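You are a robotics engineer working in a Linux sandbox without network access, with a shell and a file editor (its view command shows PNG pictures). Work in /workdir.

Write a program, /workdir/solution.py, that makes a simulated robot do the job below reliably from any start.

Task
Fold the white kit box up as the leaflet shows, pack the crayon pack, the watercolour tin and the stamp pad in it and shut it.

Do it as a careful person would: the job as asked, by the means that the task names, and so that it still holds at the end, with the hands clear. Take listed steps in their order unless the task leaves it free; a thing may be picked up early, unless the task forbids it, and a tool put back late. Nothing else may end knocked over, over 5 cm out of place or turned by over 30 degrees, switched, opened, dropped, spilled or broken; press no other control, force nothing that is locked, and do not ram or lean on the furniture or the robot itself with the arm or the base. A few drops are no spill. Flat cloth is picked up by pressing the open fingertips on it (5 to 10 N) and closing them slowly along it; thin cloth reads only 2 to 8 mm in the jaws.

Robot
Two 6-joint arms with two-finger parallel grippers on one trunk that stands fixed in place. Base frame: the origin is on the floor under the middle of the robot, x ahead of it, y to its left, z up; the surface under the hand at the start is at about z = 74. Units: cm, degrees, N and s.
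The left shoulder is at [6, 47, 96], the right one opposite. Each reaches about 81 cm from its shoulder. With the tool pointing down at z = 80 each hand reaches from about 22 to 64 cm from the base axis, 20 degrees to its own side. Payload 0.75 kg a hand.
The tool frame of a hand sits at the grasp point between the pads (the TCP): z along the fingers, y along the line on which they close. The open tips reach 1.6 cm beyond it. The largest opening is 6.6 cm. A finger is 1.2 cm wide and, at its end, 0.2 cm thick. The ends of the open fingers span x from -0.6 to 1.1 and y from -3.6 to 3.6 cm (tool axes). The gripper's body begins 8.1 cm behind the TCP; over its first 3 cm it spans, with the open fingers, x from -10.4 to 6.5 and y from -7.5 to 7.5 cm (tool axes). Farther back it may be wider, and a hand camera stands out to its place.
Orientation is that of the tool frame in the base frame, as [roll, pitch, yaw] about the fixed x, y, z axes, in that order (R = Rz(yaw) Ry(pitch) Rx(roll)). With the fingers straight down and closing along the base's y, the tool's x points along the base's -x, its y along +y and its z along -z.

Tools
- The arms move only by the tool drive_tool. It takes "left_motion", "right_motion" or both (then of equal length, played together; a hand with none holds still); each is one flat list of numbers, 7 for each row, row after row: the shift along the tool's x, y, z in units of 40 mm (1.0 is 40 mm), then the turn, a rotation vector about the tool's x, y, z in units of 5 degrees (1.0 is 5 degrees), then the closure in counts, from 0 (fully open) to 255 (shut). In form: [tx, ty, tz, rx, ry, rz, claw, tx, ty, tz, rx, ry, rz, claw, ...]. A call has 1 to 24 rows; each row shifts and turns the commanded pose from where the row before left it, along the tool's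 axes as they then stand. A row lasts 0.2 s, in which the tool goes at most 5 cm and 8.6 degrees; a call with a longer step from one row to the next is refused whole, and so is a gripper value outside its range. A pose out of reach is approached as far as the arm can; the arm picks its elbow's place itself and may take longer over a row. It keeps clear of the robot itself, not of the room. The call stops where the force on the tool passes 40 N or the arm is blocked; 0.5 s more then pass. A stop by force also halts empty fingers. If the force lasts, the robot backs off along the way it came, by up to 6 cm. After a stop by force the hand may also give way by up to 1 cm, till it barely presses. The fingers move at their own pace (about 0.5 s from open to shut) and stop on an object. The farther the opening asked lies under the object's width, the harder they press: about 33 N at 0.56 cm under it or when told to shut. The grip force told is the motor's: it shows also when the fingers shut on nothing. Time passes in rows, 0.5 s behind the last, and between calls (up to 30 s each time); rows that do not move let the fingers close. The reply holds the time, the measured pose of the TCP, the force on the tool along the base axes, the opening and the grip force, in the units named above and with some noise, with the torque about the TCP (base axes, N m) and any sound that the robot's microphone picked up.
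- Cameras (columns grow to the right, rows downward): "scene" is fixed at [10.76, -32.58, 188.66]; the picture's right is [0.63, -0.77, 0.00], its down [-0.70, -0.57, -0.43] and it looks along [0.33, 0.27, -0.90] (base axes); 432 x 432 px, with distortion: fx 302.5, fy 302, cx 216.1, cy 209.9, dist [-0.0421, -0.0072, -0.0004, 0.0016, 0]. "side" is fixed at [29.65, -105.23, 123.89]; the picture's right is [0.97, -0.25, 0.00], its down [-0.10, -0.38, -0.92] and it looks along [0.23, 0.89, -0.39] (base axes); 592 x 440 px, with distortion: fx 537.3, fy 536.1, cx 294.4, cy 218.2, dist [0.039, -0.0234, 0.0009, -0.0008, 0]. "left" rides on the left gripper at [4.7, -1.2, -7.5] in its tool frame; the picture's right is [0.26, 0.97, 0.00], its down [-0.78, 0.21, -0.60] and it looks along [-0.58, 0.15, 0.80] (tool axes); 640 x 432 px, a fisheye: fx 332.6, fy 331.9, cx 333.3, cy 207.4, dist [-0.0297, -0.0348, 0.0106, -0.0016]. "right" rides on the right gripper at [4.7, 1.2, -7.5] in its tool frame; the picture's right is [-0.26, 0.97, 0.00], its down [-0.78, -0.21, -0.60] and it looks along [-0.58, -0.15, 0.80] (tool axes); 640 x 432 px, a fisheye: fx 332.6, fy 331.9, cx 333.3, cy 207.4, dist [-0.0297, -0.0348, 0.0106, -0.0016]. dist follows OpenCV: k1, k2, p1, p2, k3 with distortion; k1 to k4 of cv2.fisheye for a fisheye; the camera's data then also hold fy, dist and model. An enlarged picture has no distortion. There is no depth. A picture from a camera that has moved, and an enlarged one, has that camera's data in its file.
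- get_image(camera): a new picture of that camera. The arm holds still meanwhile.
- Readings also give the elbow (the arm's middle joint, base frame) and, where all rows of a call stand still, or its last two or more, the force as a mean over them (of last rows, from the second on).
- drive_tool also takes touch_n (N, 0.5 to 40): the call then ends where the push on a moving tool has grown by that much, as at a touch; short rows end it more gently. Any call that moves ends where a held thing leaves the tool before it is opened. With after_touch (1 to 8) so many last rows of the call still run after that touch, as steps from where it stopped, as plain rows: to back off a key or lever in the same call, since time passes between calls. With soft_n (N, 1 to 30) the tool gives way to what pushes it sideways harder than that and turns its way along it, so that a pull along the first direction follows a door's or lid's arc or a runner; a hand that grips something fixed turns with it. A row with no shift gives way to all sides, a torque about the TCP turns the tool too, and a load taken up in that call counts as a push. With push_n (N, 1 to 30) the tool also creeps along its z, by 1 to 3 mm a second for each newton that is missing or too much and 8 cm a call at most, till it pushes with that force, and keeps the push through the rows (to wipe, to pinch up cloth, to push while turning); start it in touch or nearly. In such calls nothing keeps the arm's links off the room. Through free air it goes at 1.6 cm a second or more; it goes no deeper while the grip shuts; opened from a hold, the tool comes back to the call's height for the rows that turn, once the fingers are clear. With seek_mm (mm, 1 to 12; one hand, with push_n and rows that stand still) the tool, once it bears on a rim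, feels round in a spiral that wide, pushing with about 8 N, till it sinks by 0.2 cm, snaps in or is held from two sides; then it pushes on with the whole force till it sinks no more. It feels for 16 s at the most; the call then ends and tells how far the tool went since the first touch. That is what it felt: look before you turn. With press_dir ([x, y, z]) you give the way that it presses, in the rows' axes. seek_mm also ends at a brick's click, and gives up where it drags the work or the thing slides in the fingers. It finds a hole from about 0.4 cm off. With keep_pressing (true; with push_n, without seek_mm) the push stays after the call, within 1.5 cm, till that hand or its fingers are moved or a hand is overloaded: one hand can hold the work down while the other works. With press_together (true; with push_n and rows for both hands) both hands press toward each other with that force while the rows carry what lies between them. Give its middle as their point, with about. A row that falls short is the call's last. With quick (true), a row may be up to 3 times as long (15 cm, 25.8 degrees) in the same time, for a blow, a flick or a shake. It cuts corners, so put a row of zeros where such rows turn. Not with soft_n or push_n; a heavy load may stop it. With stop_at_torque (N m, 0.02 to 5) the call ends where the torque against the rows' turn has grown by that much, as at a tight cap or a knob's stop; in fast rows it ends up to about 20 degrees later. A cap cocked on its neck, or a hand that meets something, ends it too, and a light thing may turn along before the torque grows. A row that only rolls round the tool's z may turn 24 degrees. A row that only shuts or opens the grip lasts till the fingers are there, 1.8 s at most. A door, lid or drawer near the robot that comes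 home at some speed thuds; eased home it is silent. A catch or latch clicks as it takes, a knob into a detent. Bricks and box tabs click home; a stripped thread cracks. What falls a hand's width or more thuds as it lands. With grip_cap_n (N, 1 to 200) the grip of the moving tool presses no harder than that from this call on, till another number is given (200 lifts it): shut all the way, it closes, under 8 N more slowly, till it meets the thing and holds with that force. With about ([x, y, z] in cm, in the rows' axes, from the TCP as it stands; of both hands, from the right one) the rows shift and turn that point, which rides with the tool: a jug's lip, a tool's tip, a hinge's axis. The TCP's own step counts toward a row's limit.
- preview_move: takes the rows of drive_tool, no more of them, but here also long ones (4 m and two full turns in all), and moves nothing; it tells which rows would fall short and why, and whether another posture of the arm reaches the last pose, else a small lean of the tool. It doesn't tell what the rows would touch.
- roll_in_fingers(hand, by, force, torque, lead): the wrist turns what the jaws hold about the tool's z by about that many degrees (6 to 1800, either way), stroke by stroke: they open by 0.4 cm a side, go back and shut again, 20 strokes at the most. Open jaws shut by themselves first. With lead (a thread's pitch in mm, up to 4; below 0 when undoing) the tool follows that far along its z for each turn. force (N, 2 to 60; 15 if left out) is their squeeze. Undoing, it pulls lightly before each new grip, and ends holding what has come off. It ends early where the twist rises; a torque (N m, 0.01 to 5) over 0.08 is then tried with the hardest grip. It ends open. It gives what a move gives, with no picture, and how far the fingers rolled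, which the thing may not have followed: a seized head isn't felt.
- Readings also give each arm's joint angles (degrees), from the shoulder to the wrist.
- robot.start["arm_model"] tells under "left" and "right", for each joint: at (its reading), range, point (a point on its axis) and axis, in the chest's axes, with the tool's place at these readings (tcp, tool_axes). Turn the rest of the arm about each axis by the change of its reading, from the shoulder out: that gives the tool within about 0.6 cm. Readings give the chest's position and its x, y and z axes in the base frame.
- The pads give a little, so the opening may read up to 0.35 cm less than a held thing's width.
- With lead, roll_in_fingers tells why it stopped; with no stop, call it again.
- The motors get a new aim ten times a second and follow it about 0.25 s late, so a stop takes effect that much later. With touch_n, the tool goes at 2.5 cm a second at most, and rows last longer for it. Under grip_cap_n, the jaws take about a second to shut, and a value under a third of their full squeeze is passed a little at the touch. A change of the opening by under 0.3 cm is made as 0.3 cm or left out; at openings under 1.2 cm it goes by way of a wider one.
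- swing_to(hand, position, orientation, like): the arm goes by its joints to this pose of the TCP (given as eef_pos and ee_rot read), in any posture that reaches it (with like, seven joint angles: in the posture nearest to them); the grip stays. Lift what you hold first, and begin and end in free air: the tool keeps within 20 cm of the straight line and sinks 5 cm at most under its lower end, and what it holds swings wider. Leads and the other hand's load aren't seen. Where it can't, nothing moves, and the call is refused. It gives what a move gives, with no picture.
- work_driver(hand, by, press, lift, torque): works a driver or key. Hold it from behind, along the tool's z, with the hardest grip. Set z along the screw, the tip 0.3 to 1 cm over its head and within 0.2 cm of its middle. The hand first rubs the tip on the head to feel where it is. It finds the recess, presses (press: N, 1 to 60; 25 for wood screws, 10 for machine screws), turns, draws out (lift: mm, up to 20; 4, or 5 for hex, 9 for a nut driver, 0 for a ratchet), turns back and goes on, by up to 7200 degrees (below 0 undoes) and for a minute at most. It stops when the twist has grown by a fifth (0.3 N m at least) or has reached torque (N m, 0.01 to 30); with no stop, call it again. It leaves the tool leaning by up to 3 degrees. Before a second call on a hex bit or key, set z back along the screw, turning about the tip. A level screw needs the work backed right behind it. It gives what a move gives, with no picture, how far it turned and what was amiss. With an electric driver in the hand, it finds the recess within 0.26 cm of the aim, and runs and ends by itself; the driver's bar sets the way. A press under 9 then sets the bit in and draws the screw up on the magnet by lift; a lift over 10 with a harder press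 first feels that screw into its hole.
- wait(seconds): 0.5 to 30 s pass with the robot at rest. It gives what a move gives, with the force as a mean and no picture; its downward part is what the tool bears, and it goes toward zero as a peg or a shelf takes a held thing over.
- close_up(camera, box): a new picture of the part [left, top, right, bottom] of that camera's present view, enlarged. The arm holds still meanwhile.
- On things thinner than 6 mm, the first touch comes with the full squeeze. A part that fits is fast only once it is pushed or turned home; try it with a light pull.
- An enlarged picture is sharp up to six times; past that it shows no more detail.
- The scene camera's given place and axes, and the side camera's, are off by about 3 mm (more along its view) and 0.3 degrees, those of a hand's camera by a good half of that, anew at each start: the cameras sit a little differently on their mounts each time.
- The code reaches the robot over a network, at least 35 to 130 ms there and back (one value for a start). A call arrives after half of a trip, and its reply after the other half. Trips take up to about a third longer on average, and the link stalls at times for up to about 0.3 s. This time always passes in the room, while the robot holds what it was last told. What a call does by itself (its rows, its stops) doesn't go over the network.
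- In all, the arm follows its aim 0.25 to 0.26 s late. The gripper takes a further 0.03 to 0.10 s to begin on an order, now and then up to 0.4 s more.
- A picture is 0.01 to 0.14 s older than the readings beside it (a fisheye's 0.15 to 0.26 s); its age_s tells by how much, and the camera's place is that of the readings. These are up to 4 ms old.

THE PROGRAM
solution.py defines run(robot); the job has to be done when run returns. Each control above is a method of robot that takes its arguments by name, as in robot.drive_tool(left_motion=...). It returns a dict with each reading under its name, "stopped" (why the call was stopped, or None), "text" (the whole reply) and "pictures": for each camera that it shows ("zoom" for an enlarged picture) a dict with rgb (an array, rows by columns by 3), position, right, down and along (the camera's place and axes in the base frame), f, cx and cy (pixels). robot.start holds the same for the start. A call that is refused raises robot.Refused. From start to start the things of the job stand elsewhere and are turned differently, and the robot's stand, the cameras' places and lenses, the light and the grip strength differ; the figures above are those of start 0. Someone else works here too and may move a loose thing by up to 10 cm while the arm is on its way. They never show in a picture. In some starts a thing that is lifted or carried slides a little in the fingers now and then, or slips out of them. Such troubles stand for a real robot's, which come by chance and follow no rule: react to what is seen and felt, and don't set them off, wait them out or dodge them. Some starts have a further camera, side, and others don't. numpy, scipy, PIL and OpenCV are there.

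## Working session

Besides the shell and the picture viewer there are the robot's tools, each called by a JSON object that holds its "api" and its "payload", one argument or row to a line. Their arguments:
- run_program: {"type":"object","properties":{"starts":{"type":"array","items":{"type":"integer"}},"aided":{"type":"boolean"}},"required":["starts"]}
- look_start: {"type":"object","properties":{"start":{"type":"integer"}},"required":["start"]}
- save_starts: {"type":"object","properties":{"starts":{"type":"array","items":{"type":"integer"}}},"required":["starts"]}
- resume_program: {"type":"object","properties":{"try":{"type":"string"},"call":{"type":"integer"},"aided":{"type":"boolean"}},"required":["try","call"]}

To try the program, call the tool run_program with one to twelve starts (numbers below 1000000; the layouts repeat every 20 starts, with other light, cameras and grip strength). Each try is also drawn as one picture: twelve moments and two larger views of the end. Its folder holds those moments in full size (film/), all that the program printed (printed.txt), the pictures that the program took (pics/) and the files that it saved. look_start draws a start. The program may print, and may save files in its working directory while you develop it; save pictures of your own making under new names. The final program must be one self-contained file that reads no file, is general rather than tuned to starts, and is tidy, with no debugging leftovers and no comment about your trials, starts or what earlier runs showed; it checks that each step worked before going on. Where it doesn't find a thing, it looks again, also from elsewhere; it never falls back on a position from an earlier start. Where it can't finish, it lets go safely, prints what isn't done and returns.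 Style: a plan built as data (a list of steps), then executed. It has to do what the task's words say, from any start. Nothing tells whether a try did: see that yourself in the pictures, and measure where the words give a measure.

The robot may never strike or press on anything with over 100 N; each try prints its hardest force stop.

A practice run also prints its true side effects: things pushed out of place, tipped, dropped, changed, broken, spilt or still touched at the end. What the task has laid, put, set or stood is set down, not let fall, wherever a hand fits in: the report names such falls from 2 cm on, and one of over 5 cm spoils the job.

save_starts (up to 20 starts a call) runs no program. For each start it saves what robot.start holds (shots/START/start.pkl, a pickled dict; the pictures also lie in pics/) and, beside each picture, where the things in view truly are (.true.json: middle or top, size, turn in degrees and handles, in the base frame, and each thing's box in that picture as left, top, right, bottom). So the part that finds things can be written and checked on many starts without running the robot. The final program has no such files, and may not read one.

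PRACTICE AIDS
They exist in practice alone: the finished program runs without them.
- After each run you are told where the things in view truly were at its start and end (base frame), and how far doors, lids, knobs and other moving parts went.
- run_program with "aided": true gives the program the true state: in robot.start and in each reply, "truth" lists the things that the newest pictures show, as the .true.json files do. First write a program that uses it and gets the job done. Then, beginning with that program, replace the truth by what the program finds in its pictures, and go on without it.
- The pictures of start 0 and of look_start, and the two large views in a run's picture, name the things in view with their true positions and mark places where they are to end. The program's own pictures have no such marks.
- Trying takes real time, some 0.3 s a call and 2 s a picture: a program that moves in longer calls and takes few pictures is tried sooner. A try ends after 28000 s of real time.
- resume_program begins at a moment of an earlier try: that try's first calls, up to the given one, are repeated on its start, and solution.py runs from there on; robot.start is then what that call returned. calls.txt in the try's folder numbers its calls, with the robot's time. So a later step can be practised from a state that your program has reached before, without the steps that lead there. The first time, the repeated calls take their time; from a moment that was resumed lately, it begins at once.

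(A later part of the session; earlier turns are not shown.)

```bash
cd /workdir && cat build.sh && wc -l src/* && cat src/e_steps.py
```

```text
#!/bin/bash
# ./build.sh                 final program
# ./build.sh MODE [pics=1] [last=N] [resume=RUN:MARK] [extra=FILE]   with the development hook (MODE truth|vision)
cd /workdir; cat src/a_geometry.py src/b_box.py src/c_vision.py src/d_arms.py src/e_steps.py src/f_plan.py > solution.py
[ -z "$1" ] && exit
mode=$1; shift; pics=0; last=99; resume=; extra=
for a in "$@"; do eval "$a"; done
cat dev/hook.py >> solution.py
echo "MODE, PICTURES, LAST, RESUME = '$mode', $pics, $last, None" >> solution.py
if [ -n "$resume" ]; then r=$(ls -d /workdir/runs/${resume%%:*}* | head -1); k=${resume##*:}; [[ $k =~ ^[0-9]+$ ]] || k="'$k'"
  echo "RESUME = ('$r', $k)" >> solution.py; python3 -c "import pickle;print('$(basename $r)', 'call', pickle.load(open('$r/marks.pkl','rb'))[$k]['n'])"; fi
[ -n "$extra" ] && cat $extra >> solution.py
true
  222 src/a_geometry.py
  185 src/b_box.py
  416 src/c_vision.py
  285 src/d_arms.py
  773 src/e_steps.py
  126 src/f_plan.py
 2007 total


# ---------------------------------------------------------------- handling the box

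# A pinch on a panel: where the fingertips lie on it and which way the tool points along it, both
# in the flat blank's axes, and whether the tool's y is the panel's inward (1) or outward normal.
# A panel that lies too low for the hand is met at a slant: its `lead` is what the jaws fold it by.
Grip = namedtuple("Grip", "hand panel spot heading face lead", defaults=[0])
UNDERSIDE = np.array([0.85, 0.0, 1.6])  # the lower edge of the shut fingertips
KNUCKLE = np.array([1.3, 0.0, -0.4])    # a spot of their underside, farther back


def pinch(box, grip, opening=0.0):
    axes = box.frame(grip.panel)[0]
    return tool_at(box.point(grip.panel, *grip.spot),
                   tool_axes(axes @ rot(Z, grip.heading)[:, 0], axes[:, 2] * grip.face), opening)


def ear_grip(hand, ear, heading, face):
    return Grip(hand, ear, (12.7 * side_of(ear), 12.2 if "front" in ear else -12.3), heading, face)


def held(box, grips):
    return box.folded({grip.panel: box.angles[grip.panel] + grip.lead for grip in grips})


def way_in(box, grip, opening=4.0, depth=6.0):
    """The pose before a pinch, and the pose in which the open jaws straddle the panel."""
    pose = tool_at(pinch(box, grip).tip, pinch(held(box, [grip]), grip).R, opening)
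    lowest = pose.tip[2] - abs(pose.R[2, 1]) * (opening / 2 + 0.2) - abs(pose.R[2, 0]) * 0.5
    pose = pose.shifted(Z * max(0.0, TABLE + 0.7 - lowest))
    return [pose.shifted(-depth * pinch(box, grip).R[:, 2]), pose]


def grip_ease(grip, box, states):
    return way_ease(grip.hand, way_in(box, grip) + [pinch(state, grip) for state in states], [box, box, *states])


def first_easy(options, ease, enough=0.6):
    """The first of some options that is easy enough; failing that the easiest, if it beats the earlier ones clearly."""
    best, best_ease = None, -np.inf
    for option in options:
        value = ease(option)
        if value >= enough:
            return option
        if value > best_ease + 0.15:
            best, best_ease = option, value
    return best


def variants(grip):
    return [grip._replace(heading=grip.heading + skew, face=grip.face * flip)
            for flip in (1, -1) for skew in (0, 10, -10, 20, -20)]


def distance_to(box, place):
    """How far the box's corners are from where they would be at a place."""
    return np.hypot(*(box.middle[:2] - place[:2])) + abs(wrap(box.heading - place[2])) / 4


class Job:
    """The arms, the eyes and the latest state of the things, with the moves that all steps share."""

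    def __init__(self, robot):
        self.arms = Arms(robot)
        self.eyes = Eyes(self.arms)
        self.box = FLAT.placed(*np.mean(WORK_AREA, 0)[:2], 0)
        self.lying = {}
        self.grips = {}

    def see(self, expected=None, hands=(), lost=False):
        """Look at the box; if it is not about as expected, look over the whole table with all cameras."""
        expected, grips = expected or self.box, list(self.grips.values())
        box = (None if lost else self.eyes.find_box(expected, hands, grips)) or self.eyes.find_box(expected, HANDS, grips, lost=True)
        if not box:
            raise Setback("the box is not seen")
        self.box = box
        return box

    def find(self, goods, expected=None, spread=GOODS_SPREAD):
        """Look at one of the goods, where it is expected or else over the whole table."""
        self.lying[goods] = expected and self.eyes.find_goods(goods, expected, spread) or self.eyes.find_goods(goods)
        if not self.lying[goods]:
            raise Setback(f"the {goods.name} is not seen")
        return self.lying[goods]

    def search(self, look):
        """Look with the arms parked and, if that shows nothing, from elsewhere."""
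        for lookout in (PARKED, ASIDE):
            for hand in HANDS:
                self.arms.swing(hand, best_posture(hand, [lookout[hand]])[1])
            try:
                return look()
            except Setback as setback:
                failure = setback
        raise failure

    def easiest(self, hand, ways, yielding=False):
        """Of ways that are functions of the box, the first that is comfortable, else the least tight."""
        def ease(way):
            other = {other_hand(hand): self.arms.pose(other_hand(hand))}
            return min(way_ease(hand, way(self.box), () if yielding else itertools.repeat(self.box)),
                       *(arms_gap({hand: pose, **other}) - 1.5 for pose in way(self.box)))

        way = first_easy(ways, ease, 1.0)
        if best_posture(hand, way(self.box))[0] < -0.6:
            raise Setback(f"the box is out of the {hand} hand's reach")
        return way

    def approach(self, ways):
        """Bring hands to the starts of their ways, which are functions of the box, and look there."""
        for _ in range(3):
            before = {hand: way(self.box) for hand, way in ways.items()}
            for hand, way in before.items():
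                self.arms.travel(hand, way[0], self.box, best_posture(hand, way)[1])
            self.see(hands=list(ways))
            starts = {hand: way(self.box)[0] for hand, way in ways.items()}
            if all(np.linalg.norm(starts[hand].p - before[hand][0].p) < 2.5 for hand in ways):
                return self.arms.move({hand: [start] for hand, start in starts.items()})
        raise Setback("the box keeps moving")

    def take(self, grips, states=lambda box: [], opening=4.5, depth=6.0):
        """Pinch panels, in postures that suit the states through which they are to be carried."""
        def way(grip):
            return lambda box: way_in(box, grip, opening, depth) + [pinch(state, grip) for state in states(held(box, grips))]

        course = states(held(self.box, grips))
        grips = [first_easy(variants(grip), lambda option: grip_ease(option, self.box, course), 0.45) for grip in grips]
        self.approach({grip.hand: way(grip) for grip in grips})
        self.arms.settle({grip.hand: way_in(self.box, grip, opening)[1] for grip in grips})
        self.box = held(self.box, grips)
        self.arms.move({grip.hand: [pinch(self.box, grip, opening / 2 if grip.lead else 0.0)] for grip in grips})
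        self.shut_on(grips)
        return self.see()

    def shut_on(self, grips):
        self.arms.jaws([grip.hand for grip in grips], 0.0)
        self.grips.update({grip.hand: grip for grip in grips})
        self.check_hold()

    def check_hold(self):
        empty = [grip for hand, grip in self.grips.items() if not 0.08 < self.arms.width(hand) < 1.0]
        for grip in empty:
            del self.grips[grip.hand]
        if empty:
            raise Setback(f"the {empty[0].hand} hand does not hold the {empty[0].panel} panel")

    def carry(self, states, pace=2.5):
        """Lead the pinched panels through states of the box."""
        ways = {}
        for hand, grip in self.grips.items():
            tool, axes = self.arms.reached(hand), self.box.frame(grip.panel)[0]
            spot = self.box.local(tool.p, grip.panel)
            ways[hand] = [Pose(state.point(grip.panel, *spot), state.frame(grip.panel)[0] @ axes.T @ tool.R, 0.0)
                          for state in states]
        try:
            self.arms.move(ways, pace)
        except Setback:
            now = self.arms.reached(hand)
            misses = [np.linalg.norm(pose.p - now.p) + angle_between(pose.R, now.R) / 10 for pose in (tool, *ways[hand])]
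            self.box = (self.box, *states)[np.argmin(misses)]
            raise
        self.box = states[-1]
        self.check_hold()

    def release(self, hands, opening=3.2, depth=6.0):
        self.grips = {hand: grip for hand, grip in self.grips.items() if hand not in hands}
        self.arms.jaws(hands, opening)
        self.arms.move({hand: [self.arms.pose(hand).backed(depth)] for hand in hands})

    def hold_down(self, hand, spot, axes, force):
        """Keep a spot of the blank on the table with the shut fingertips; `axes` turn with the box."""
        def finger(box):
            return tool_at(box.placed(*box.place)(*spot), rot(Z, box.heading) @ axes)

        self.approach({hand: lambda box: [finger(box).shifted(Z * 8), finger(box)]})
        self.arms.press({hand: finger(self.box)}, force)
        if abs(self.arms.reached(hand).tip - finger(self.box).tip)[2] > 1.6:
            raise Setback(f"the {hand} fingers miss the spot that they are to hold down")

    def park(self, hands=HANDS):
        for hand in hands:
            self.arms.park(hand, self.box)


# ---------------------------------------------------------------- the steps: side walls and ears

SET = 0.58  # the share of its largest angle that a crease keeps


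def drag(job, place):
    """Slide the flat blank under two fingertips, stroke by stroke; the right one goes on pressing."""
    arms, goal = job.arms, job.box.placed(*place)
    spots = {LEFT: [(2, 14), (2, 10), (-3, 10)], RIGHT: [(0, -28), (-4, -26), (-4, -21)]}
    forces, contacts = {LEFT: 15, RIGHT: 7}, {}

    def finger(box, spot, axes):
        return tool_at(box(*spot, CARD), axes)

    def land(hand):
        options = [(spot, aim(40 * MIRROR[hand], dip)) for spot in spots[hand] for dip in (78, 68, 58)]
        states = [job.box, *job.box.until(goal, 2)]
        contacts[hand] = first_easy(options, lambda option: way_ease(hand, [finger(box, *option) for box in states]), 1.0)
        job.approach({hand: lambda box: [finger(box, *contacts[hand]).shifted(Z * up) for up in (7, 0)]})
        arms.press({hand: finger(job.box, *contacts[hand])}, forces[hand])

    for hand in HANDS:
        land(hand)
    for _ in range(14):
        touched = {hand: job.box.local(arms.reached(hand).tip) for hand in HANDS}
        shifts = {hand: (goal(*spot) - job.box(*spot)) * [1, 1, 0] for hand, spot in touched.items()}
        longest = max(np.linalg.norm(shift) for shift in shifts.values())
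        if longest < 0.5:
            return arms.lift([LEFT], 7)
        slipped = [hand for hand in HANDS if np.linalg.norm(touched[hand][:2] - contacts[hand][0]) > 4]
        if slipped:
            arms.lift(slipped[:1], 5)
            land(slipped[0])
            continue
        share = min(1.0, 7 / longest)
        arms.move({hand: [arms.pose(hand).shifted(shift * share)] for hand, shift in shifts.items()}, pace=1.2)
        job.see(job.box.toward(goal, share))
    raise Setback("the blank does not follow the fingers")


def make_handle(job, overhang_at, bend_at):
    """Pinch the inner wall where it overhangs the table, and crease it so that it stands up."""
    arms = job.arms
    drag(job, overhang_at)
    box = job.see(hands=[LEFT])
    axes, lower_tip = aim(-100, 55, -120), TIP + Y * OPEN / 2

    def outside(box):
        return tool_at(box(-7.2, 19.1, -CARD / 2) + Y * 1.5, axes, OPEN, lower_tip)

    arms.travel(LEFT, outside(box).shifted([1, 1, 6]), box)
    box = job.see(hands=[LEFT])
    arms.settle({LEFT: outside(box).shifted(Z * 1.5)})
    arms.go(LEFT, *(outside(box).shifted(by) for by in ([0, 0, -1.5], [0, -3, -1.5], [0, -4.2, 1])), pace=0.7)
    start = arms.pose(LEFT).p + axes @ lower_tip
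    arms.go(LEFT, *(tool_at(start + Z * 4 * f ** 0.7 - box.direction(0, f), rot(box.direction(1, 0), -20 * f) @ axes,
                            OPEN * (1 - f), TIP + Y * OPEN * (1 - f) / 2) for f in np.linspace(0, 1, 7)[1:]))
    job.shut_on([Grip(LEFT, "inner", (-7.7, 15.8), -90, -1)])
    job.park([RIGHT])
    box = job.see(box.turned(box.direction(1, 0), 6, box(0, -13)).folded(front=7, top=10, inner=11), HANDS)
    flat = FLAT.placed(*bend_at, 0.3)
    job.carry(box.until(flat.folded(top=10, inner=60), 2) + [flat.folded(top=14, inner=98)], pace=2.0)
    arms.wait(3)
    job.carry([FLAT.placed(*bend_at).folded(top=4, inner=55)], pace=2.0)
    job.release([LEFT])


def tilted(box, side, degrees, pivot=14.0):
    """The box with one side raised, turned about a line on its other side."""
    return box.turned(box.direction(0, 1), -side * degrees, box(-pivot * side, 0))


def raise_side(job, wall, heading, tilt, tilt_at, fold_at, leave_at):
    """The left hand tilts the blank by its handle; the right hand takes a side wall and overbends it."""
    side = side_of(wall)
    handle, grip = Grip(LEFT, "inner", (6 * side, 16.0), -90, -1), Grip(RIGHT, wall, (11 * side, -1), heading, -1)

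    def raising(box):
        return [tilted(box.toward(box.placed(*tilt_at), f), side, tilt * f) for f in (0.25, 0.5, 0.75, 1)]

    def lowering(box):
        start, end = box.placed(*tilt_at), box.placed(*fold_at, 0.3)
        return [tilted(start.toward(end, f), side, tilt * (1 - f), 11.4 + 2 * side).folded({wall: 90 * f ** 0.8})
                for f in np.linspace(0, 1, 9)[1:]]

    if job.box.angles[wall] > 45:
        box = job.take([grip], lambda box: box.until(box.placed(*fold_at).folded({wall: 137}), 6))
        job.carry(box.until(box.placed(*fold_at, 0.3).folded({wall: 90}), 4))
    else:
        job.carry(raising(job.take([handle], raising, opening=3.2)))
        job.see()
        job.take([grip], lowering, opening=OPEN, depth=6.5)
        job.release([LEFT])
        job.park([LEFT])
        job.carry(lowering(job.see(hands=[LEFT])))
    box = job.see(hands=[LEFT])
    upright = box.placed(*fold_at, 0.3).folded({wall: 90})
    over = upright.folded({wall: 137})
    job.carry(box.until(over, 4))
    job.arms.wait(8)
    job.carry(over.until(upright, 3) + upright.until(box.placed(*leave_at, 0.1).folded({wall: 82}), 2))
    job.release([RIGHT])
    job.park([RIGHT])


def fold_ears(job, grips, fold_at, leave_at):
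    """Overbend two ears that lie crosswise, one in each hand."""
    def bent(box, place, share):
        return box.placed(*place).folded({grip.panel: share * (147 if "front" in grip.panel else 157) for grip in grips})

    def folding(box):
        return box.until(bent(box, fold_at, 1.0), 12)

    box = job.take(grips, folding, opening=5.0)
    job.carry(folding(box))
    job.arms.wait(8)
< truncated lines 323-458 >
....5)
        job.see(sprung, [LEFT])
    raise Setback("the inner wall does not go down")


def straddle_wall(job):
    """The right jaws come down over the front wall and fold the inner wall against it.

    They close before they press, or the inner fingertip would slide off the sloping wall.
    """
    arms = job.arms

    def straddle(box, inside, outside, height):
        axes = rot(box.direction(0, 1), -9) @ tool_axes(-Z, box.direction(0, -1))
        return tool_at(box(-5.4, (inside + outside) / 2, height), axes, outside - inside)

    for _ in range(3):
        job.approach({RIGHT: lambda box: [straddle(box, 6.0, 10.9, height) for height in (9, 4, 2)]})
        arms.settle({RIGHT: straddle(job.box, 6.0, 10.9, 6.8)})
        pressing_at, box = tip_height(job, LEFT), job.see(hands=[RIGHT])
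        height = np.interp(box.angles["front"], [75, 84], [5.0, 4.5])
        arms.go(RIGHT, straddle(box, 6.0, 10.9, 6.8), straddle(box, 6.0, 10.9, height), pace=0.5)
        if pressing_at - tip_height(job, LEFT) < 0.6:
            break
        # The left fingertips have sunk, so the box has slid from under them since it was seen.
        arms.lift([RIGHT], 4)
    for inside, outside, force in ((5.9, 9.4, 2), (5.9, 8.9, 5), (5.9, 8.6, 8), (6.0, 8.45, 10), (6.2, 8.35, 10),
                                   (6.5, 8.3, 10), (6.8, 8.3, 10)):
        if force == 10 and arms.arm[LEFT].force:
            arms.lift([LEFT], 2.5)
        arms.arm[RIGHT].force, height = force, np.clip(tip_height(job, RIGHT), 3.6, height)
        arms.go(RIGHT, straddle(box, inside, outside, height), pace=0.5)
        arms.wait(1)
    arms.jaws([RIGHT], 0.0)
    if not (0.5 < arms.width(RIGHT) < 1.5 and tip_height(job, RIGHT) < 4.0):
        raise Setback("the jaws do not get down over the inner wall")


def press_home(job):
    """The left fingers press the wall's top while the right jaws squeeze and ease, till the tabs click."""
    arms = job.arms

    def on_ridge(box):
        return tool_at(box(5.5, 7.8, 5.8), aim(box.heading - 97, 20), 0.0, KNUCKLE)

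    arms.go(LEFT, on_ridge(job.box).shifted(Z * 2.5))
    box, clicks = job.see(job.box.folded(LATCHED, top=52, inner=126), HANDS), arms.clicks
    arms.press({LEFT: on_ridge(box)}, 12)
    for force in (16, 18, 20, 20, 22, 22, 24, 24, 26, 26, 26, 26):
        arms.bear({LEFT: force})
        arms.jaws([RIGHT], 1.4)
        arms.wait(3)
        arms.jaws([RIGHT], 0.0)
        arms.wait(1)
        if arms.clicks >= clicks + 2:
            break
    arms.bear({LEFT: 6})
    arms.jaws([RIGHT], 3.5)
    arms.lift([RIGHT], 8)
    arms.lift([LEFT], 6)
    job.park()


def roll_over(job):
    """Roll the inner wall over the front ears and press it home; unless the tabs hold it, the wall springs back."""
    hold_base(job)
    try:
        push_inner_wall(job)
        straddle_wall(job)
    except Setback:
        job.box = job.box.folded(front=51, top=5, inner=77, near=80, far=80)
        raise
    press_home(job)
    box = job.see(job.box.folded(LATCHED, top=70, inner=110), HANDS)
    job.box = box.folded(LATCHED) if box.angles["front"] > 80 else box.folded(top=45, inner=52)


# ---------------------------------------------------------------- the steps: the lid

RIDGE = (0, 7.7, 5.6)  # the middle of the front wall's top


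def on_its_back(box):
    """The box with its back wall pressed flat on the table; the light tray then tips up."""
    return tipped_back(box.placed(*box.place).folded(back=0), box.angles["back"])


def hold_back_wall(job, force):
    """Press the back wall flat; a lid whose flap is pinched then stands the steeper."""
    job.hold_down(LEFT, (0, -11.2, CARD), aim(-90, 50), force)
    lid = job.box.angles["lid"] + (1.35 * job.box.angles["back"] if job.grips else 0)
    return job.see(on_its_back(job.box).folded(lid=lid), [LEFT])


def raise_lid(job, hold_at, leave_at):
    """Swing the lid up by its flap while the back wall is held; it sinks back to where its edges can be taken."""
    def swinging(box):
        return [box.folded(lid=lid, flap=max(5, 40 - lid)) for lid in range(15, 86, 14)]

    box = job.take([Grip(RIGHT, "flap", (-3, -31.2), 93, 1, 35)],
                   lambda box: sliding(box, hold_at) + swinging(on_its_back(box.placed(*hold_at))), depth=5.0)
    job.carry(sliding(box, hold_at))
    job.carry(swinging(hold_back_wall(job, 13)))
    job.arms.wait(3)
    job.carry(job.box.until(job.box.folded(lid=32), 4))
    job.park([LEFT])
    job.carry(sliding(job.see(hands=[LEFT]).folded(back=12, lid=30, flap=15), leave_at))
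    job.release([RIGHT], 2.5, 5.0)


def bending(box, panel, fold_at, leave_at, over=115):
    """States in which an edge of the lid is overbent against the table, and those that lead on from there."""
    flat = box.placed(*fold_at).folded({panel: 70}, back=2, lid=1)
    bent, eased = flat.folded({panel: over}), flat.folded({panel: SET * over})
    return (box.until(flat, 5) + flat.until(bent, 4),
            bent.until(eased, 4) + eased.until(eased.placed(*leave_at).folded(back=14, lid=25), 5))


def fold_lid_edge(job, grip, **fold):
    box = job.take([grip], lambda box: sum(bending(box, grip.panel, **fold), []), depth=5.0)
    over, back = bending(box, grip.panel, **fold)
    job.carry(over)
    job.arms.wait(3)
    job.carry(back, pace=2.0)
    job.release([RIGHT], 2.5, 5.0)


def flatten_wings(job):
    """Press both wings down flat on the lid, so that they come to stand square."""
    arms = job.arms

    def strokes(wing, turn, dip, roll):
        def way(box):
            side, lid = side_of(wing), box.angles["lid"]
            level = lid + np.degrees(np.arcsin(box.frame("lid")[0][2, 1]))
            spots = [box.point("lid", 13.8 * side, -22, 2.1) + Z * up for up in (6, 0)]
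            spots += [box.folded({wing: angle}, lid=lid).point(wing, out * side, -22, -0.35) for lid, angle, out in (
                (lid, 85, 11.2), (lid, 124, 11.5), (level, 138, 12.0), (level, 155, 12.2), (level, 171, 12.35))]
            return [tool_at(spot, aim(box.heading + 90 + turn * side, dip, roll)) for spot in spots]
        return way

    hold_back_wall(job, 12)
    for wing in (wing for wing in WINGS if job.box.angles[wing] < 92):
        stroke = job.easiest(RIGHT, [strokes(wing, *pose) for pose in itertools.product((10, -5, 25, -20), (70, 58, 80), (180, 0))])
        job.approach({RIGHT: stroke})
        way = stroke(job.box)
        arms.go(RIGHT, *way[1:], pace=1.0)
        arms.sink({RIGHT: 7})
        arms.wait(5)
        arms.lift([RIGHT], 0.8)
        arms.go(RIGHT, *way[-2:1:-1], pace=0.4)
        arms.go(RIGHT, way[1], way[0])
        job.see(job.box.folded({wing: 100}, lid=8), HANDS)
    job.park()
    job.box = job.box.placed(*job.box.place)


def square_ear(job, ear):
    """Overbend a back ear once more: one that stands out blocks the back wall."""
    def folding(box):
        return box.until(box.folded({ear: 158}), 6)

    job.hold_down(LEFT, RIDGE, aim(-90, 45), 14)
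    job.carry(folding(job.take([ear_grip(RIGHT, ear, 90 + side_of(ear) * 80, 1)], folding, opening=3.5, depth=5.0)))
    job.arms.wait(8)
    job.carry(job.box.until(job.box.folded({ear: 92}), 5))
    job.release([RIGHT], 2.5, 5.0)
    job.park()


# ---------------------------------------------------------------- the steps: packing and shutting

def riding(state, before, after):
    """The state of a held thing after the tool has gone from one pose to another."""
    turn = after.R @ before.R.T
    return Box(after.p + turn @ (state.middle - before.p), turn @ state.axes, state.angles, state.shape)


def check_carried(job, goods):
    if abs(job.arms.width(LEFT) - goods.size[1]) > 0.5:
        raise Setback(f"the hand does not hold the {goods.name}")


def set_down(job, goods, pose):
    """Lower one of the goods to a pose, let go of it there and rise."""
    arms = job.arms
    arms.settle({LEFT: pose.shifted(Z * (TABLE + 8.6 - pose.tip[2]))})
    arms.go(LEFT, pose.shifted(Z * 1.5), pace=1.5)
    arms.settle({LEFT: pose})
    check_carried(job, goods)
    arms.jaws([LEFT], goods.size[1] + 0.8, grip_cap_n=200)
    arms.lift([LEFT], 9)


def pack(job, goods, spot):
    """Take one of the goods across its width and set it down on a spot of the tray, or else put it back."""
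    arms = job.arms

    def taking(lying, turn, dip):
        """The poses from which the camera sees it, above it and around it."""
        tip = np.maximum(lying.middle + Z * 0.45, [-np.inf, -np.inf, TABLE + 1.0])
        pose = tool_at(tip, aim(wrap(2 * lying.heading + 180) / 2 - 90 + turn, dip), OPEN)
        return [pose.shifted(Z * 7 - 6 * unit(pose.R[:, 2] * [1, 1, 0])), pose.shifted(Z * 3), pose]

    def placing(box, dip):
        pose = tool_at(box(*spot) + Z * 0.5, aim(box.heading - 90, dip))
        return [pose.shifted(Z * (8 - spot[2])), pose]

    lying = job.search(lambda: job.find(goods))
    for _ in range(3):
        turn, dip = first_easy(itertools.product((0, 180), (74, 66, 82, 58)), lambda option: way_ease(
            LEFT, taking(lying, *option) + placing(job.box, option[1]), zones=[STAND]), 1.0)
        arms.travel(LEFT, taking(lying, turn, dip)[0], job.box)
        before, lying = lying, job.find(goods, lying)
        if np.linalg.norm(lying.middle - before.middle) < 1.0:
            break
    arms.settle({LEFT: taking(lying, turn, dip)[1]})
    before, lying = lying, job.find(goods, lying, CLOSE_SPREAD)
    if np.linalg.norm(lying.middle - before.middle) > 2.0:
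        raise Setback(f"the {goods.name} has moved")
    _, above, around = taking(lying, turn, dip)
    arms.settle({LEFT: above})
    arms.go(LEFT, arms.pose(LEFT).shifted(around.p - above.p), pace=0.6)
    if (arms.reached(LEFT).tip - around.tip)[2] > 0.7:
        raise Setback(f"a finger has landed on the {goods.name}")
    arms.jaws([LEFT], 0.0, grip_cap_n=11)
    taken, job.lying[goods] = arms.reached(LEFT), None
    check_carried(job, goods)
    try:
        arms.go(LEFT, arms.pose(LEFT).shifted(Z * 7.5), placing(job.box, dip)[0])
        check_carried(job, goods)
        box = job.see()
        carried = job.find(goods, riding(lying, taken, arms.reached(LEFT)), HELD_SPREAD)
        set_down(job, goods, placing(box, dip)[1].shifted((arms.reached(LEFT).tip - carried.middle) * [1, 1, 0]))
    except Setback:
        job.lying[goods] = None
        if arms.arm[LEFT].opening == 0 and arms.width(LEFT) > 1:
            arms.go(LEFT, arms.pose(LEFT).shifted(Z * (TABLE + 8.6 - arms.pose(LEFT).tip[2])))
            set_down(job, goods, around.opened(0.0).shifted(Z * 0.3))
        raise
    arms.go(LEFT, arms.pose(LEFT).shifted(box.direction(0, 6)))
    job.find(goods, block(goods).placed(*box(*spot)[:2], box.heading - 90, spot[2]))


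def fork(box, upper, lower, roll):
    """The pose with a fingertip at each of two points of the box's middle plane, and the hand above their line."""
    pointing = np.cross(box.direction(1, 0), upper - lower)
    return tool_at((upper + lower) / 2, tool_axes(-np.sign(pointing[2]) * pointing, (upper - lower) * roll),
                   np.linalg.norm(upper - lower))


def raise_back(job):
    """Push the lid and the back wall up from beneath; they sink back to where the open jaws can span them."""
    def pushes(roll):
        def way(box):
            spots = [(box(0, -34, 4.5), 33), (box(0, -25.5, 3.0), 33)]
            spots += [(box.folded(back=back, lid=lid).point("lid", 0, -13.47 - out, -0.3), dip)
                      for back, lid, out, dip in ((20, 24, 9.8, 5), (50, 28, 9.9, 8), (78, 33, 10.1, 22),
                                                  (91, 36, 10.2, 32), (91, 50, 10.4, 38))]
            return [tool_at(spot, aim(box.heading + 90, dip, roll)) for spot, dip in spots]
        return way

    push = job.easiest(RIGHT, [pushes(90), pushes(-90)], yielding=True)
    job.approach({RIGHT: push})
    way = push(job.box)
    job.arms.go(RIGHT, *way[1:], pace=1.2)
    job.arms.wait(3)
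    job.arms.go(RIGHT, *way[-2:1:-1], way[2].backed(4), pace=1.5)
    job.see(job.box.folded(back=39, lid=22))


def span_back(job):
    """The open right jaws span the back wall and the lid, and tilt the one upright and the other over the tray."""
    def pushes(roll):
        def way(box):
            return [fork(box, box(0, v, z) + box.direction(*rot(X, -dip)[:, 2]) * OPEN, box(0, v, z), roll)
                    for v, z, dip in ((-24, 3.6, 24), (-12, 3.5, 23), (-8.5, 3.9, 24), (-8.5, 3.9, 42))]
        return way

    push = job.easiest(RIGHT, [pushes(1), pushes(-1)], yielding=True)
    job.approach({RIGHT: push})
    job.arms.go(RIGHT, *push(job.box)[1:], pace=1.2)
    job.see(job.box.folded(back=90, lid=max(50, job.box.lid_angle)), [LEFT])


def tucking(box, roll):
    """The left jaws span lid and flap till the flap is in; then the lower tip goes down outside the front wall.

    On its way out that tip keeps well above the wall, or it would drag the box along.
    """
    def top(back, lid):
        return box.folded(back=back, lid=lid + 90 - back).point("lid", 0, -27.4, -CARD / 2)

    def side(back, lid, flap, v):
        return box.folded(back=back, lid=lid + 90 - back, flap=flap).point("flap", 0, v, -CARD / 2)

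    way = [fork(box, top(90, lid), box(0, v, z), roll) for lid, v, z in ((79, 9.8, 6.8), (85, 9.8, 4.3), (91, 8.4, 2.8))]
    if box.lid_angle < 75:
        stages = ((min(box.angles["back"] + 2, 90), min(box.lid_angle, 62), 100, -31.2),
                  (90, 68, 104, -31.2), (90, 74, 104, -31.2), (90, 78, 102, -30.35))
        way = [fork(box, top(*stage[:2]), side(*stage), roll) for stage in stages] + way
    return [way[0].backed(4).shifted(Z * 0.8), way[0].backed(2).shifted(Z * 0.5), *way]


def shut_lid(job):
    """The right hand brings the lid over the tray; the left hand holds the box for that, then tucks the flap in."""
    arms = job.arms

    def check_lid():
        if job.box.angles["back"] < 76 or job.box.lid_angle < 40:
            raise Setback("the lid has not come over the tray")

    roll = max((1, -1), key=lambda roll: way_ease(LEFT, tucking(job.box.folded(back=90, lid=50), roll)))
    job.hold_down(LEFT, RIDGE, fork(FLAT, Z - Y, 0 * Z, roll).R, 14)
    if job.box.angles["back"] < 30:
        raise_back(job)
    span_back(job)
    check_lid()
    arms.lift([LEFT], 1.0)
    arms.go(LEFT, *(arms.pose(LEFT).shifted(job.box.direction(0, 6, up)) for up in (1, 10)))
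    job.approach({LEFT: lambda box: tucking(box, roll)})
    check_lid()
    way = tucking(job.box, roll)
    arms.settle({LEFT: way[1]})
    for pose in way[2:]:
        arms.go(LEFT, pose, pace=0.7)
        if (arms.reached(LEFT).tip - pose.tip)[2] > 1.0:
            raise Setback("the lid jams")
    arms.go(RIGHT, arms.pose(RIGHT).shifted(job.box.direction(0, 0.5)))
    arms.bear({LEFT: 8})
    arms.wait(2)
    job.box = job.box.folded(SHUT)
    arms.go(RIGHT, arms.pose(RIGHT).backed(6))
    arms.bear({LEFT: 0})
    arms.go(LEFT, arms.pose(LEFT).backed(6))
    job.park()
    arms.wait(10)
```

```bash
cd /workdir && cat src/f_plan.py && cat dev/hook.py
```

```text
# ---------------------------------------------------------------- the plan

# A step begins with the box at its place (x, y, heading) and is over when `done` holds.
Step = namedtuple("Step", "name place action settings done")
TRIES = 4
PACKING_PLACE = (38.5, 2, 2)


def at_least(**limits):
    return lambda job: all(job.box.angles[name.replace("_", " ")] >= limit for name, limit in limits.items())


def is_shut(job):
    return at_least(back=80, flap=70)(job) and job.box.lid_angle > 87


def packing(goods, spot):
    """The step that ends with one of the goods on its spot, lengthwise along v and under the walls' rim."""
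    def done(job):
        lying, room = job.lying.get(goods), [goods.size[1] / 2 + 1.7, goods.size[0] / 2 + 2.0, 4.8 - spot[2]]
        return bool(lying) and (np.abs(job.box.local(lying.points()) - spot) < room).all()

    return Step(f"pack the {goods.name}", PACKING_PLACE, pack, dict(goods=goods, spot=spot), done)


PLAN = [
    Step("crease the inner wall as a handle", None, make_handle,
         dict(overhang_at=(36, -4, 25), bend_at=(39, -2, 10)), at_least(inner=35)),
    Step("raise the near side wall", (39, -2, 10), raise_side,
         dict(wall="near", heading=5, tilt=38, tilt_at=(41, -6, 10), fold_at=(39, -17, 0), leave_at=(40.5, -13, 10)),
         at_least(near=70)),
    Step("raise the far side wall", (40.5, -13, 10), raise_side,
         dict(wall="far", heading=163, tilt=68, tilt_at=(40.5, -13, 10), fold_at=(34.5, -20, 30), leave_at=(36, -4, 20)),
         at_least(far=70)),
    Step("fold in the first two ears", (36, -4, 20), fold_ears,
         dict(grips=[ear_grip(LEFT, "far front ear", 190, -1), ear_grip(RIGHT, "near back ear", 0, 1)],
              fold_at=(35, 1, 26), leave_at=(35.5, 1.5, -16)),
         at_least(far_front_ear=58, near_back_ear=72)),
    Step("fold in the other two ears", (35.5, 1.5, -16), fold_ears,
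         dict(grips=[ear_grip(LEFT, "near front ear", 5, -1), ear_grip(RIGHT, "far back ear", 175, 1)],
              fold_at=(36.5, -7.4, -21), leave_at=(39, -5, -24)),
         at_least(near_front_ear=58, far_back_ear=72)),
    Step("crease the back wall", (39, -5, -24), crease_back,
         dict(tip_at=(40.5, -2, -35), leave_at=(37.5, -3, -24)), at_least(back=7)),
    Step("raise the front wall", (37.5, -3, -24), raise_front, dict(fold_at=(38, -2, 12)), at_least(front=25)),
    Step("roll the inner wall over", (38, -2, 12), roll_over, {}, lambda job: job.box.latched),
    Step("raise the lid", (38, -1, 12), raise_lid, dict(hold_at=(40.5, 3.5, -10), leave_at=(39.5, -18.5, -27)), at_least(lid=12)),
    Step("fold the far wing", (39.5, -18.5, -27), fold_lid_edge,
         dict(grip=Grip(RIGHT, "far wing", (11.4, -21.5), 131, -1, 10), fold_at=(42, -15, -4), leave_at=(40, -15, -8)),
         at_least(far_wing=52)),
    Step("fold the flap", (40, -15, -8), fold_lid_edge,
         dict(grip=Grip(RIGHT, "flap", (-1, -31.2), 86, 1), fold_at=(40.5, -10, 10), leave_at=(40, -6.5, 27)),
         at_least(flap=50)),
    Step("fold the near wing", (40, -6.5, 27), fold_lid_edge,
         dict(grip=Grip(RIGHT, "near wing", (-11.4, -22.2), 31, 1, 10), fold_at=(39, -5, 31), leave_at=PACKING_PLACE),
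         at_least(near_wing=52)),
    Step("flatten the wings", PACKING_PLACE, flatten_wings, {}, at_least(near_wing=86, far_wing=86)),
    Step("square the near back ear", (40, 1, -3), square_ear, dict(ear="near back ear"), at_least(near_back_ear=84)),
    Step("square the far back ear", (38, -3, -18), square_ear, dict(ear="far back ear"), at_least(far_back_ear=84)),
    packing(TIN, (3.45, 0, 0.14)),
    packing(CRAYONS, (-3.45, 0, 0.14)),
    packing(PAD, (0, 0, 1.85)),
    Step("shut the lid", PACKING_PLACE, shut_lid, {}, is_shut),
]


def let_go(job):
    """Set the box down if it is held, open the jaws and draw the hands clear, as far as each can be done."""
    arms = job.arms

    def set_down():
        if job.grips:
            job.carry(job.box.until(job.box.placed(*job.box.place, 0.2), 4))

    def draw_back(hand):
        arms.arm[hand].force = 0.0
        pose = arms.reached(hand)
        if pose.p[2] < TABLE + 20:
            holding = hand in job.grips or pose.opening > arms.arm[hand].opening + 0.15
            arms.go(hand, pose.opened(min(OPEN, pose.opening + 2.5 * holding)).shifted(Z * 0.3), grip_cap_n=200)
            arms.go(hand, arms.pose(hand).backed(6).shifted(Z * 2))

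    for move, *hand in ((set_down,), (draw_back, RIGHT), (draw_back, LEFT), (job.park, [RIGHT]), (job.park, [LEFT])):
        try:
            move(*hand)
        except Setback as setback:
            print(f"letting go: {setback}")
    sprung = {grip.panel: SET * job.box.angles[grip.panel] for grip in job.grips.values() if job.box.angles[grip.panel] > 95}
    job.box, job.grips = job.box.placed(*job.box.place).folded(sprung), {}


def carry_out(job, step):
    for attempt in range(TRIES):
        if step.done(job):
            return True
        try:
            if step.place:
                bring(job, step.place, 2.5 if attempt else 4.5)
            step.action(job, **step.settings)
            job.see(hands=HANDS)
        except Setback as setback:
            print(f"{step.name}: {setback}")
            let_go(job)
            job.search(lambda: job.see(hands=HANDS))
    return step.done(job)


def start(job):
    job.search(lambda: job.see(lost=True))


def run(robot):
    job, remaining = Job(robot), list(PLAN)
    try:
        start(job)
        while remaining and carry_out(job, remaining[0]):
            remaining.pop(0)
    except Setback as setback:
        print(setback)
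    if remaining:
        let_go(job)
        print("Not done:", "; ".join(step.name for step in remaining))
    else:
        print("The box is folded, packed and shut.")


# ================================================================ development hook
import sys, pickle, traceback, os, time
np.set_printoptions(suppress=True, linewidth=200, precision=2)
TRUTH = {'right side': ('near', (-12.06, 0), (-9.4, 0)), 'left side': ('far', (12.06, 0), (9.4, 0)),
         'right front ear': ('near front ear', (-12.05, 10.76), (-12.12, 7.82)), 'right back ear': ('near back ear', (-12.05, -10.76), (-12.12, -7.82)),
         'left front ear': ('far front ear', (12.05, 10.76), (12.12, 7.82)), 'left back ear': ('far back ear', (12.05, -10.76), (12.12, -7.82)),
         'front wall': ('front', (0, 10.82), (0, 8.15)), 'wall top': ('top', (0, 13.8), (0, 13.46)), 'inner wall': ('inner', (0, 16.74), (0, 14.12)),
         'back wall': ('back', (0, -10.82), (0, -8.15)), 'lid': ('lid', (0, -21.14), (0, -13.47)),
         'right lid wing': ('near wing', (-11, -21.47), (-8.95, -21.15)), 'left lid wing': ('far wing', (11, -21.47), (8.95, -21.15))}
SHORT = {n: ''.join(w[0] for w in n.split()).upper() if ' ' in n else n for n in CREASES}


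def from_truth(truth, fresh, expected=None):
    a = {**(expected.angles if expected else {}), **{(TRUTH[n][0] if n in TRUTH else 'flap'): t['now'] for n, t in truth.items() if 'now' in t and n in fresh}}
    m = Box([0, 0, 0], np.eye(3), a); A = []; B = []
    def chain(k): return k == 'base' or (any(TRUTH.get(n, [0])[0] == k for n in fresh) and chain(BLANK.panels[k].parent))
    for n in fresh:
        t = truth[n]
        if n == 'white kit box' and 'centre' in t and t.get('size', [0, 0, 0])[2] < 0.5: A.append(np.zeros(3)); B.append(t['centre'])
        if n in TRUTH:
            k, ce, pv = TRUTH[n]
            if chain(BLANK.panels[k].parent) and 'pivot' in t: A.append(m.point(k, *pv)); B.append(t['pivot'])
            if chain(k) and 'centre' in t: A.append(m.point(k, *ce)); B.append(t['centre'])
    if len(A) < 3: return None
    A = np.array(A); B = np.array(B, float)
    R = Rotation.align_vectors(B - B.mean(0), A - A.mean(0))[0].as_matrix()
    return Box(B.mean(0) - R @ A.mean(0), R, a)


def brief(b, o=None):
    return (f"{np.round(b.middle, 1)} th {b.heading:.0f} up {np.round(np.degrees(np.arcsin(b.axes[2, :2])))} "
            + ' '.join(f'{SHORT[k]}={v:.0f}' for k, v in b.angles.items() if abs(v - (o.angles[k] if o else 0)) > 1.9))


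class Spy:
    """counts calls and gathers the truth"""
    def __init__(s, robot):
        s.robot, s.start, s.Refused = robot, robot.start, robot.Refused
        s.n, s.truth, s.fresh, s.shots, s.t = 0, {}, [], [], 0
    def __getattr__(s, tool):
        def call(**k):
            try: r = getattr(s.robot, tool)(**k)
            except s.Refused as e: print('  REFUSED', tool, str(e)[:200]); raise
            s.n += 1; s.t = r.get('t', s.t)
            if tool in ('get_image', 'close_up'):
                p = dict(next(iter(r['pictures'].values()))); name = f"v{s.n:04d}_{k['camera']}.png"
                if PICTURES: cv2.imwrite(name, p['rgb'][..., ::-1])
                p['rgb'] = name; s.shots.append((k['camera'], p, k.get('box')))
                for t in r.get('truth') or []:
                    n = t['name'].replace('white kit box ', ''); s.truth[n] = t
                    if n not in s.fresh: s.fresh.append(n)
            else:
                s.fresh, s.shots = [], []
                extra = [l for l in r['text'].split('\n') if not re.match(r'(t:|left_|right_|chest|left joints|right joints|stops so far|$)', l)]
                if extra: print(f'  [{s.n}] TXT', ' | '.join(extra)[:200])
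            return r
        return call


def hands_line(job, box):
    out = ''
    for h in HANDS:
        r = job.arms.reached(h)
        if hand_gap(h, r, box.points()) < 1.5:
            out += f" | {h[0].upper()} {np.round(box.local(r.tip), 1)} e{np.round(box.axes.T @ (r.tip - job.arms.pose(h).tip), 1)} F{np.round(box.axes.T @ job.arms.readings[h + '_force']).astype(int)} w{job.arms.width(h)}"
    return out


LOG = []
_see = Job.see


def shoot(job, box, hands):
    for cam in ('scene', 'side'):
        c = job.arms.robot.cams.get(cam)
        if c is None: continue
        P = box.points() if box else np.array([[25, -40, 74], [65, 20, 74], [25, 40, 74], [65, -40, 74.]])
        d = P - c['position']; q = np.c_[d @ c['right'], d @ c['down']] / (d @ c['along'])[:, None] * c['f'] + [c['cx'], c['cy']]
        m = 5 * c['f'] / (d @ c['along']).mean(); H, W = c['rgb'].shape[:2]
        lo, hi = np.clip(q.min(0) - m, 0, [W, H]), np.clip(q.max(0) + m, 0, [W, H])
        job.arms.robot.close_up(camera=cam, box=[int(x) for x in (*lo, *hi)])
    for h in hands: job.arms.robot.get_image(camera=h)


def entry(job, **more):
    spy = job.arms.robot
    LOG.append(dict(n=spy.n, step=STATE['step'], shots=list(spy.shots), truth=dict(spy.truth), fresh=list(spy.fresh), joints={h: job.arms.read_joints(h) for h in HANDS},
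                    error={h: job.arms.arm[h].error.copy() for h in HANDS}, grips=[tuple(g) for g in job.grips.values()],
                    readings={k: v for k, v in job.arms.readings.items() if k not in ('pictures', 'truth', 'arm_model')}, **more))
    spy.shots = []


plain = lambda b: b and (b.middle, b.axes, b.angles)
SHOWN = [None]


def dev_see(job, expected=None, hands=(), lost=False):
    spy = job.arms.robot; expected = expected or job.box
    if type(spy.robot).__name__ == 'Fake':
        job.box = spy.robot.see(expected, lost, job); return job.box
    failure, before = None, freeze({k: v for k, v in vars(job.eyes).items() if k in ('errors', 'covariance', 'box', 'white')})
    try: _see(job, expected, hands, lost)
    except Setback as e: failure = e
    true = from_truth(spy.truth, spy.fresh, job.box) if spy.truth else None
    if MODE == 'truth' and true: job.box, failure = true, None
    caller = sys._getframe(1).f_code.co_name; shown = true or job.box; F = job.eyes.last[0]
    line = f'[{spy.n}] {spy.t:.0f}s {caller}: {brief(shown, SHOWN[0])}{hands_line(job, job.box)}'
    if true:
        bad = {SHORT[k]: round(job.box.angles[k] - v) for k, v in true.angles.items() if abs(job.box.angles[k] - v) > 6}
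        off, turn = job.box.middle - true.middle, angle_between(job.box.axes, true.axes)
        if bad or np.linalg.norm(off) > 0.9 or turn > 3: line += f" ## off {np.round(off, 1)} {turn:.0f}d {' '.join(f'{k}{v:+d}' for k, v in bad.items())}"
    if failure or F.found.sum() < 0.72 * F.seen.sum(): line += f" ## {'LOST' if failure else 'weak'} {F.found.sum():.0f}/{F.seen.sum():.0f}"
    print(line, flush=True); SHOWN[0] = shown
    entry(job, caller=caller, hands=list(hands), lost=lost, true=plain(true), expected=plain(expected), found=plain(job.box), eyes=before)
    if failure: raise failure
    return job.box


_find = Job.find


def goods_truth(goods, t):
    return block(goods).placed(*t['centre'][:2], t['yaw'], t['centre'][2] - goods.size[2] / 2 - TABLE - CARD / 2)


def dev_find(job, goods, expected=None, spread=GOODS_SPREAD):
    spy = job.arms.robot
    if type(spy.robot).__name__ == 'Fake':
        job.lying[goods] = expected or goods_truth(goods, spy.robot.truth[goods.name]); return job.lying[goods]
    failure, before = None, freeze({k: v for k, v in vars(job.eyes).items() if k in ('errors', 'covariance', 'box', 'white')})
    try: _find(job, goods, expected, spread)
    except Setback as e: failure = e
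    t = spy.truth.get(goods.name); true = t and goods_truth(goods, t); F = job.eyes.last[0]; got = F.state
    print(f'[{spy.n}] {spy.t:.0f}s {goods.name}: {np.round(got.middle, 1)} {got.heading:.0f} in box {np.round(job.box.local(got.middle), 1)} {F.found.sum():.0f}/{F.seen.sum():.0f} views {len(spy.shots)}', 'LOST' if failure else '',
          f'tilt {t["tilt"]} fresh {goods.name in spy.fresh} off {np.round(got.middle - true.middle, 1)} {wrap(2 * (got.heading - true.heading)) / 2:.0f}' if t else '', f'w{job.arms.width(LEFT)}', flush=True)
    entry(job, caller='find', goods=goods.name, hands=[LEFT], spread=spread, true=plain(job.box), expected=plain(expected), found=plain(got), eyes=before)
    if failure: raise failure
    return job.lying[goods]


Job.see, Job.find = dev_see, dev_find
STATE = {'step': 0}


def freeze(x):
    if isinstance(x, Box): return ('Box', x.middle, x.axes, x.angles, next((tuple(g) for g in (TIN, CRAYONS, PAD) if block(g).shape is x.shape), None))
    if isinstance(x, (Pose, Grip)): return (type(x).__name__, *x)
    if isinstance(x, dict): return {(('Goods', *k) if isinstance(k, Goods) else k): freeze(v) for k, v in x.items()}
    return x.copy() if isinstance(x, np.ndarray) else x


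def thaw(x):
    if isinstance(x, tuple) and x and isinstance(x[0], str):
        if x[0] == 'Box': return Box(*x[1:4], block(Goods(*x[4])).shape if x[4] else BLANK)
        if x[0] in ('Pose', 'Goods', 'Grip'): return globals()[x[0]](*x[1:])
    if isinstance(x, dict): return {thaw(k): thaw(v) for k, v in x.items()}
    return x


def mark(job, key):
    spy = job.arms.robot
    MARKS[key] = pickle.loads(pickle.dumps(dict(n=spy.n, truth=spy.truth, cams=spy.cams, arm={h: freeze(vars(a)) for h, a in job.arms.arm.items()}, clicks=job.arms.clicks,
                      readings={k: v for k, v in job.arms.readings.items() if k not in ('pictures', 'truth')},
                      job=freeze({k: v for k, v in vars(job).items() if k not in ('arms', 'eyes')}), eyes=freeze({k: v for k, v in vars(job.eyes).items() if k not in ('arms', 'last', 'fixed')}))))
    print(f'== mark {key} call {spy.n} t {spy.t:.0f}', flush=True)


MARKS = {}


def where():
    tb = sys.exc_info()[2]
    while tb.tb_next: tb = tb.tb_next
    L = tb.tb_frame.f_locals
    print('   ', {k: (np.round(v[-1]) if k == 'q' and v is not None and np.ndim(v) == 2 else v) for k, v in L.items() if k in ('q', 'joints', 'hand', 'needed')}, L['best'][0] if 'best' in L else '')


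def run(robot):
    old = sys.stdout; sys.stdout = open('out.txt', 'w'); spy = Spy(robot); t0 = time.time()
    try:
        first = 0
        if RESUME and (robot.start['t'] > 0 or type(robot).__name__ == 'Fake'):
            MARKS.update(pickle.load(open(RESUME[0] + '/marks.pkl', 'rb'))); s = MARKS[RESUME[1]]
            spy.start = {**s['readings'], 'pictures': s['cams']}; job = Job(spy)
            spy.n, spy.truth, spy.cams, job.arms.clicks = s['n'], s['truth'], s['cams'], s['clicks']
            for h in HANDS: vars(job.arms.arm[h]).update(thaw(s['arm'][h]))
            vars(job).update(thaw(s['job'])); vars(job.eyes).update(thaw(s['eyes']))
            for k in [k for k, v in MARKS.items() if v['n'] > s['n']]: del MARKS[k]
            first = RESUME[1] if isinstance(RESUME[1], int) else len(PLAN)
        else:
            spy.cams = {k: v for k, v in robot.start['pictures'].items() if k in ('scene', 'side')}
            job = Job(spy); start(job)
        for number in range(first, min(len(PLAN), LAST)):
            STATE['step'] = number; mark(job, number); print('==', PLAN[number].name)
            if not carry_out(job, PLAN[number]):
                print('NOT DONE', PLAN[number].name); break
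        else:
            if first < min(len(PLAN), LAST): mark(job, min(len(PLAN), LAST))
            if 'extra' in globals(): extra(job)
        print('END', brief(job.box), 'real', round(time.time() - t0))
    except Exception:
        traceback.print_exc(file=sys.stdout, limit=-4); where()
    finally:
        pickle.dump(MARKS, open('marks.pkl', 'wb')); pickle.dump(LOG, open('log.pkl', 'wb'))
        sys.stdout.close(); sys.stdout = old
```

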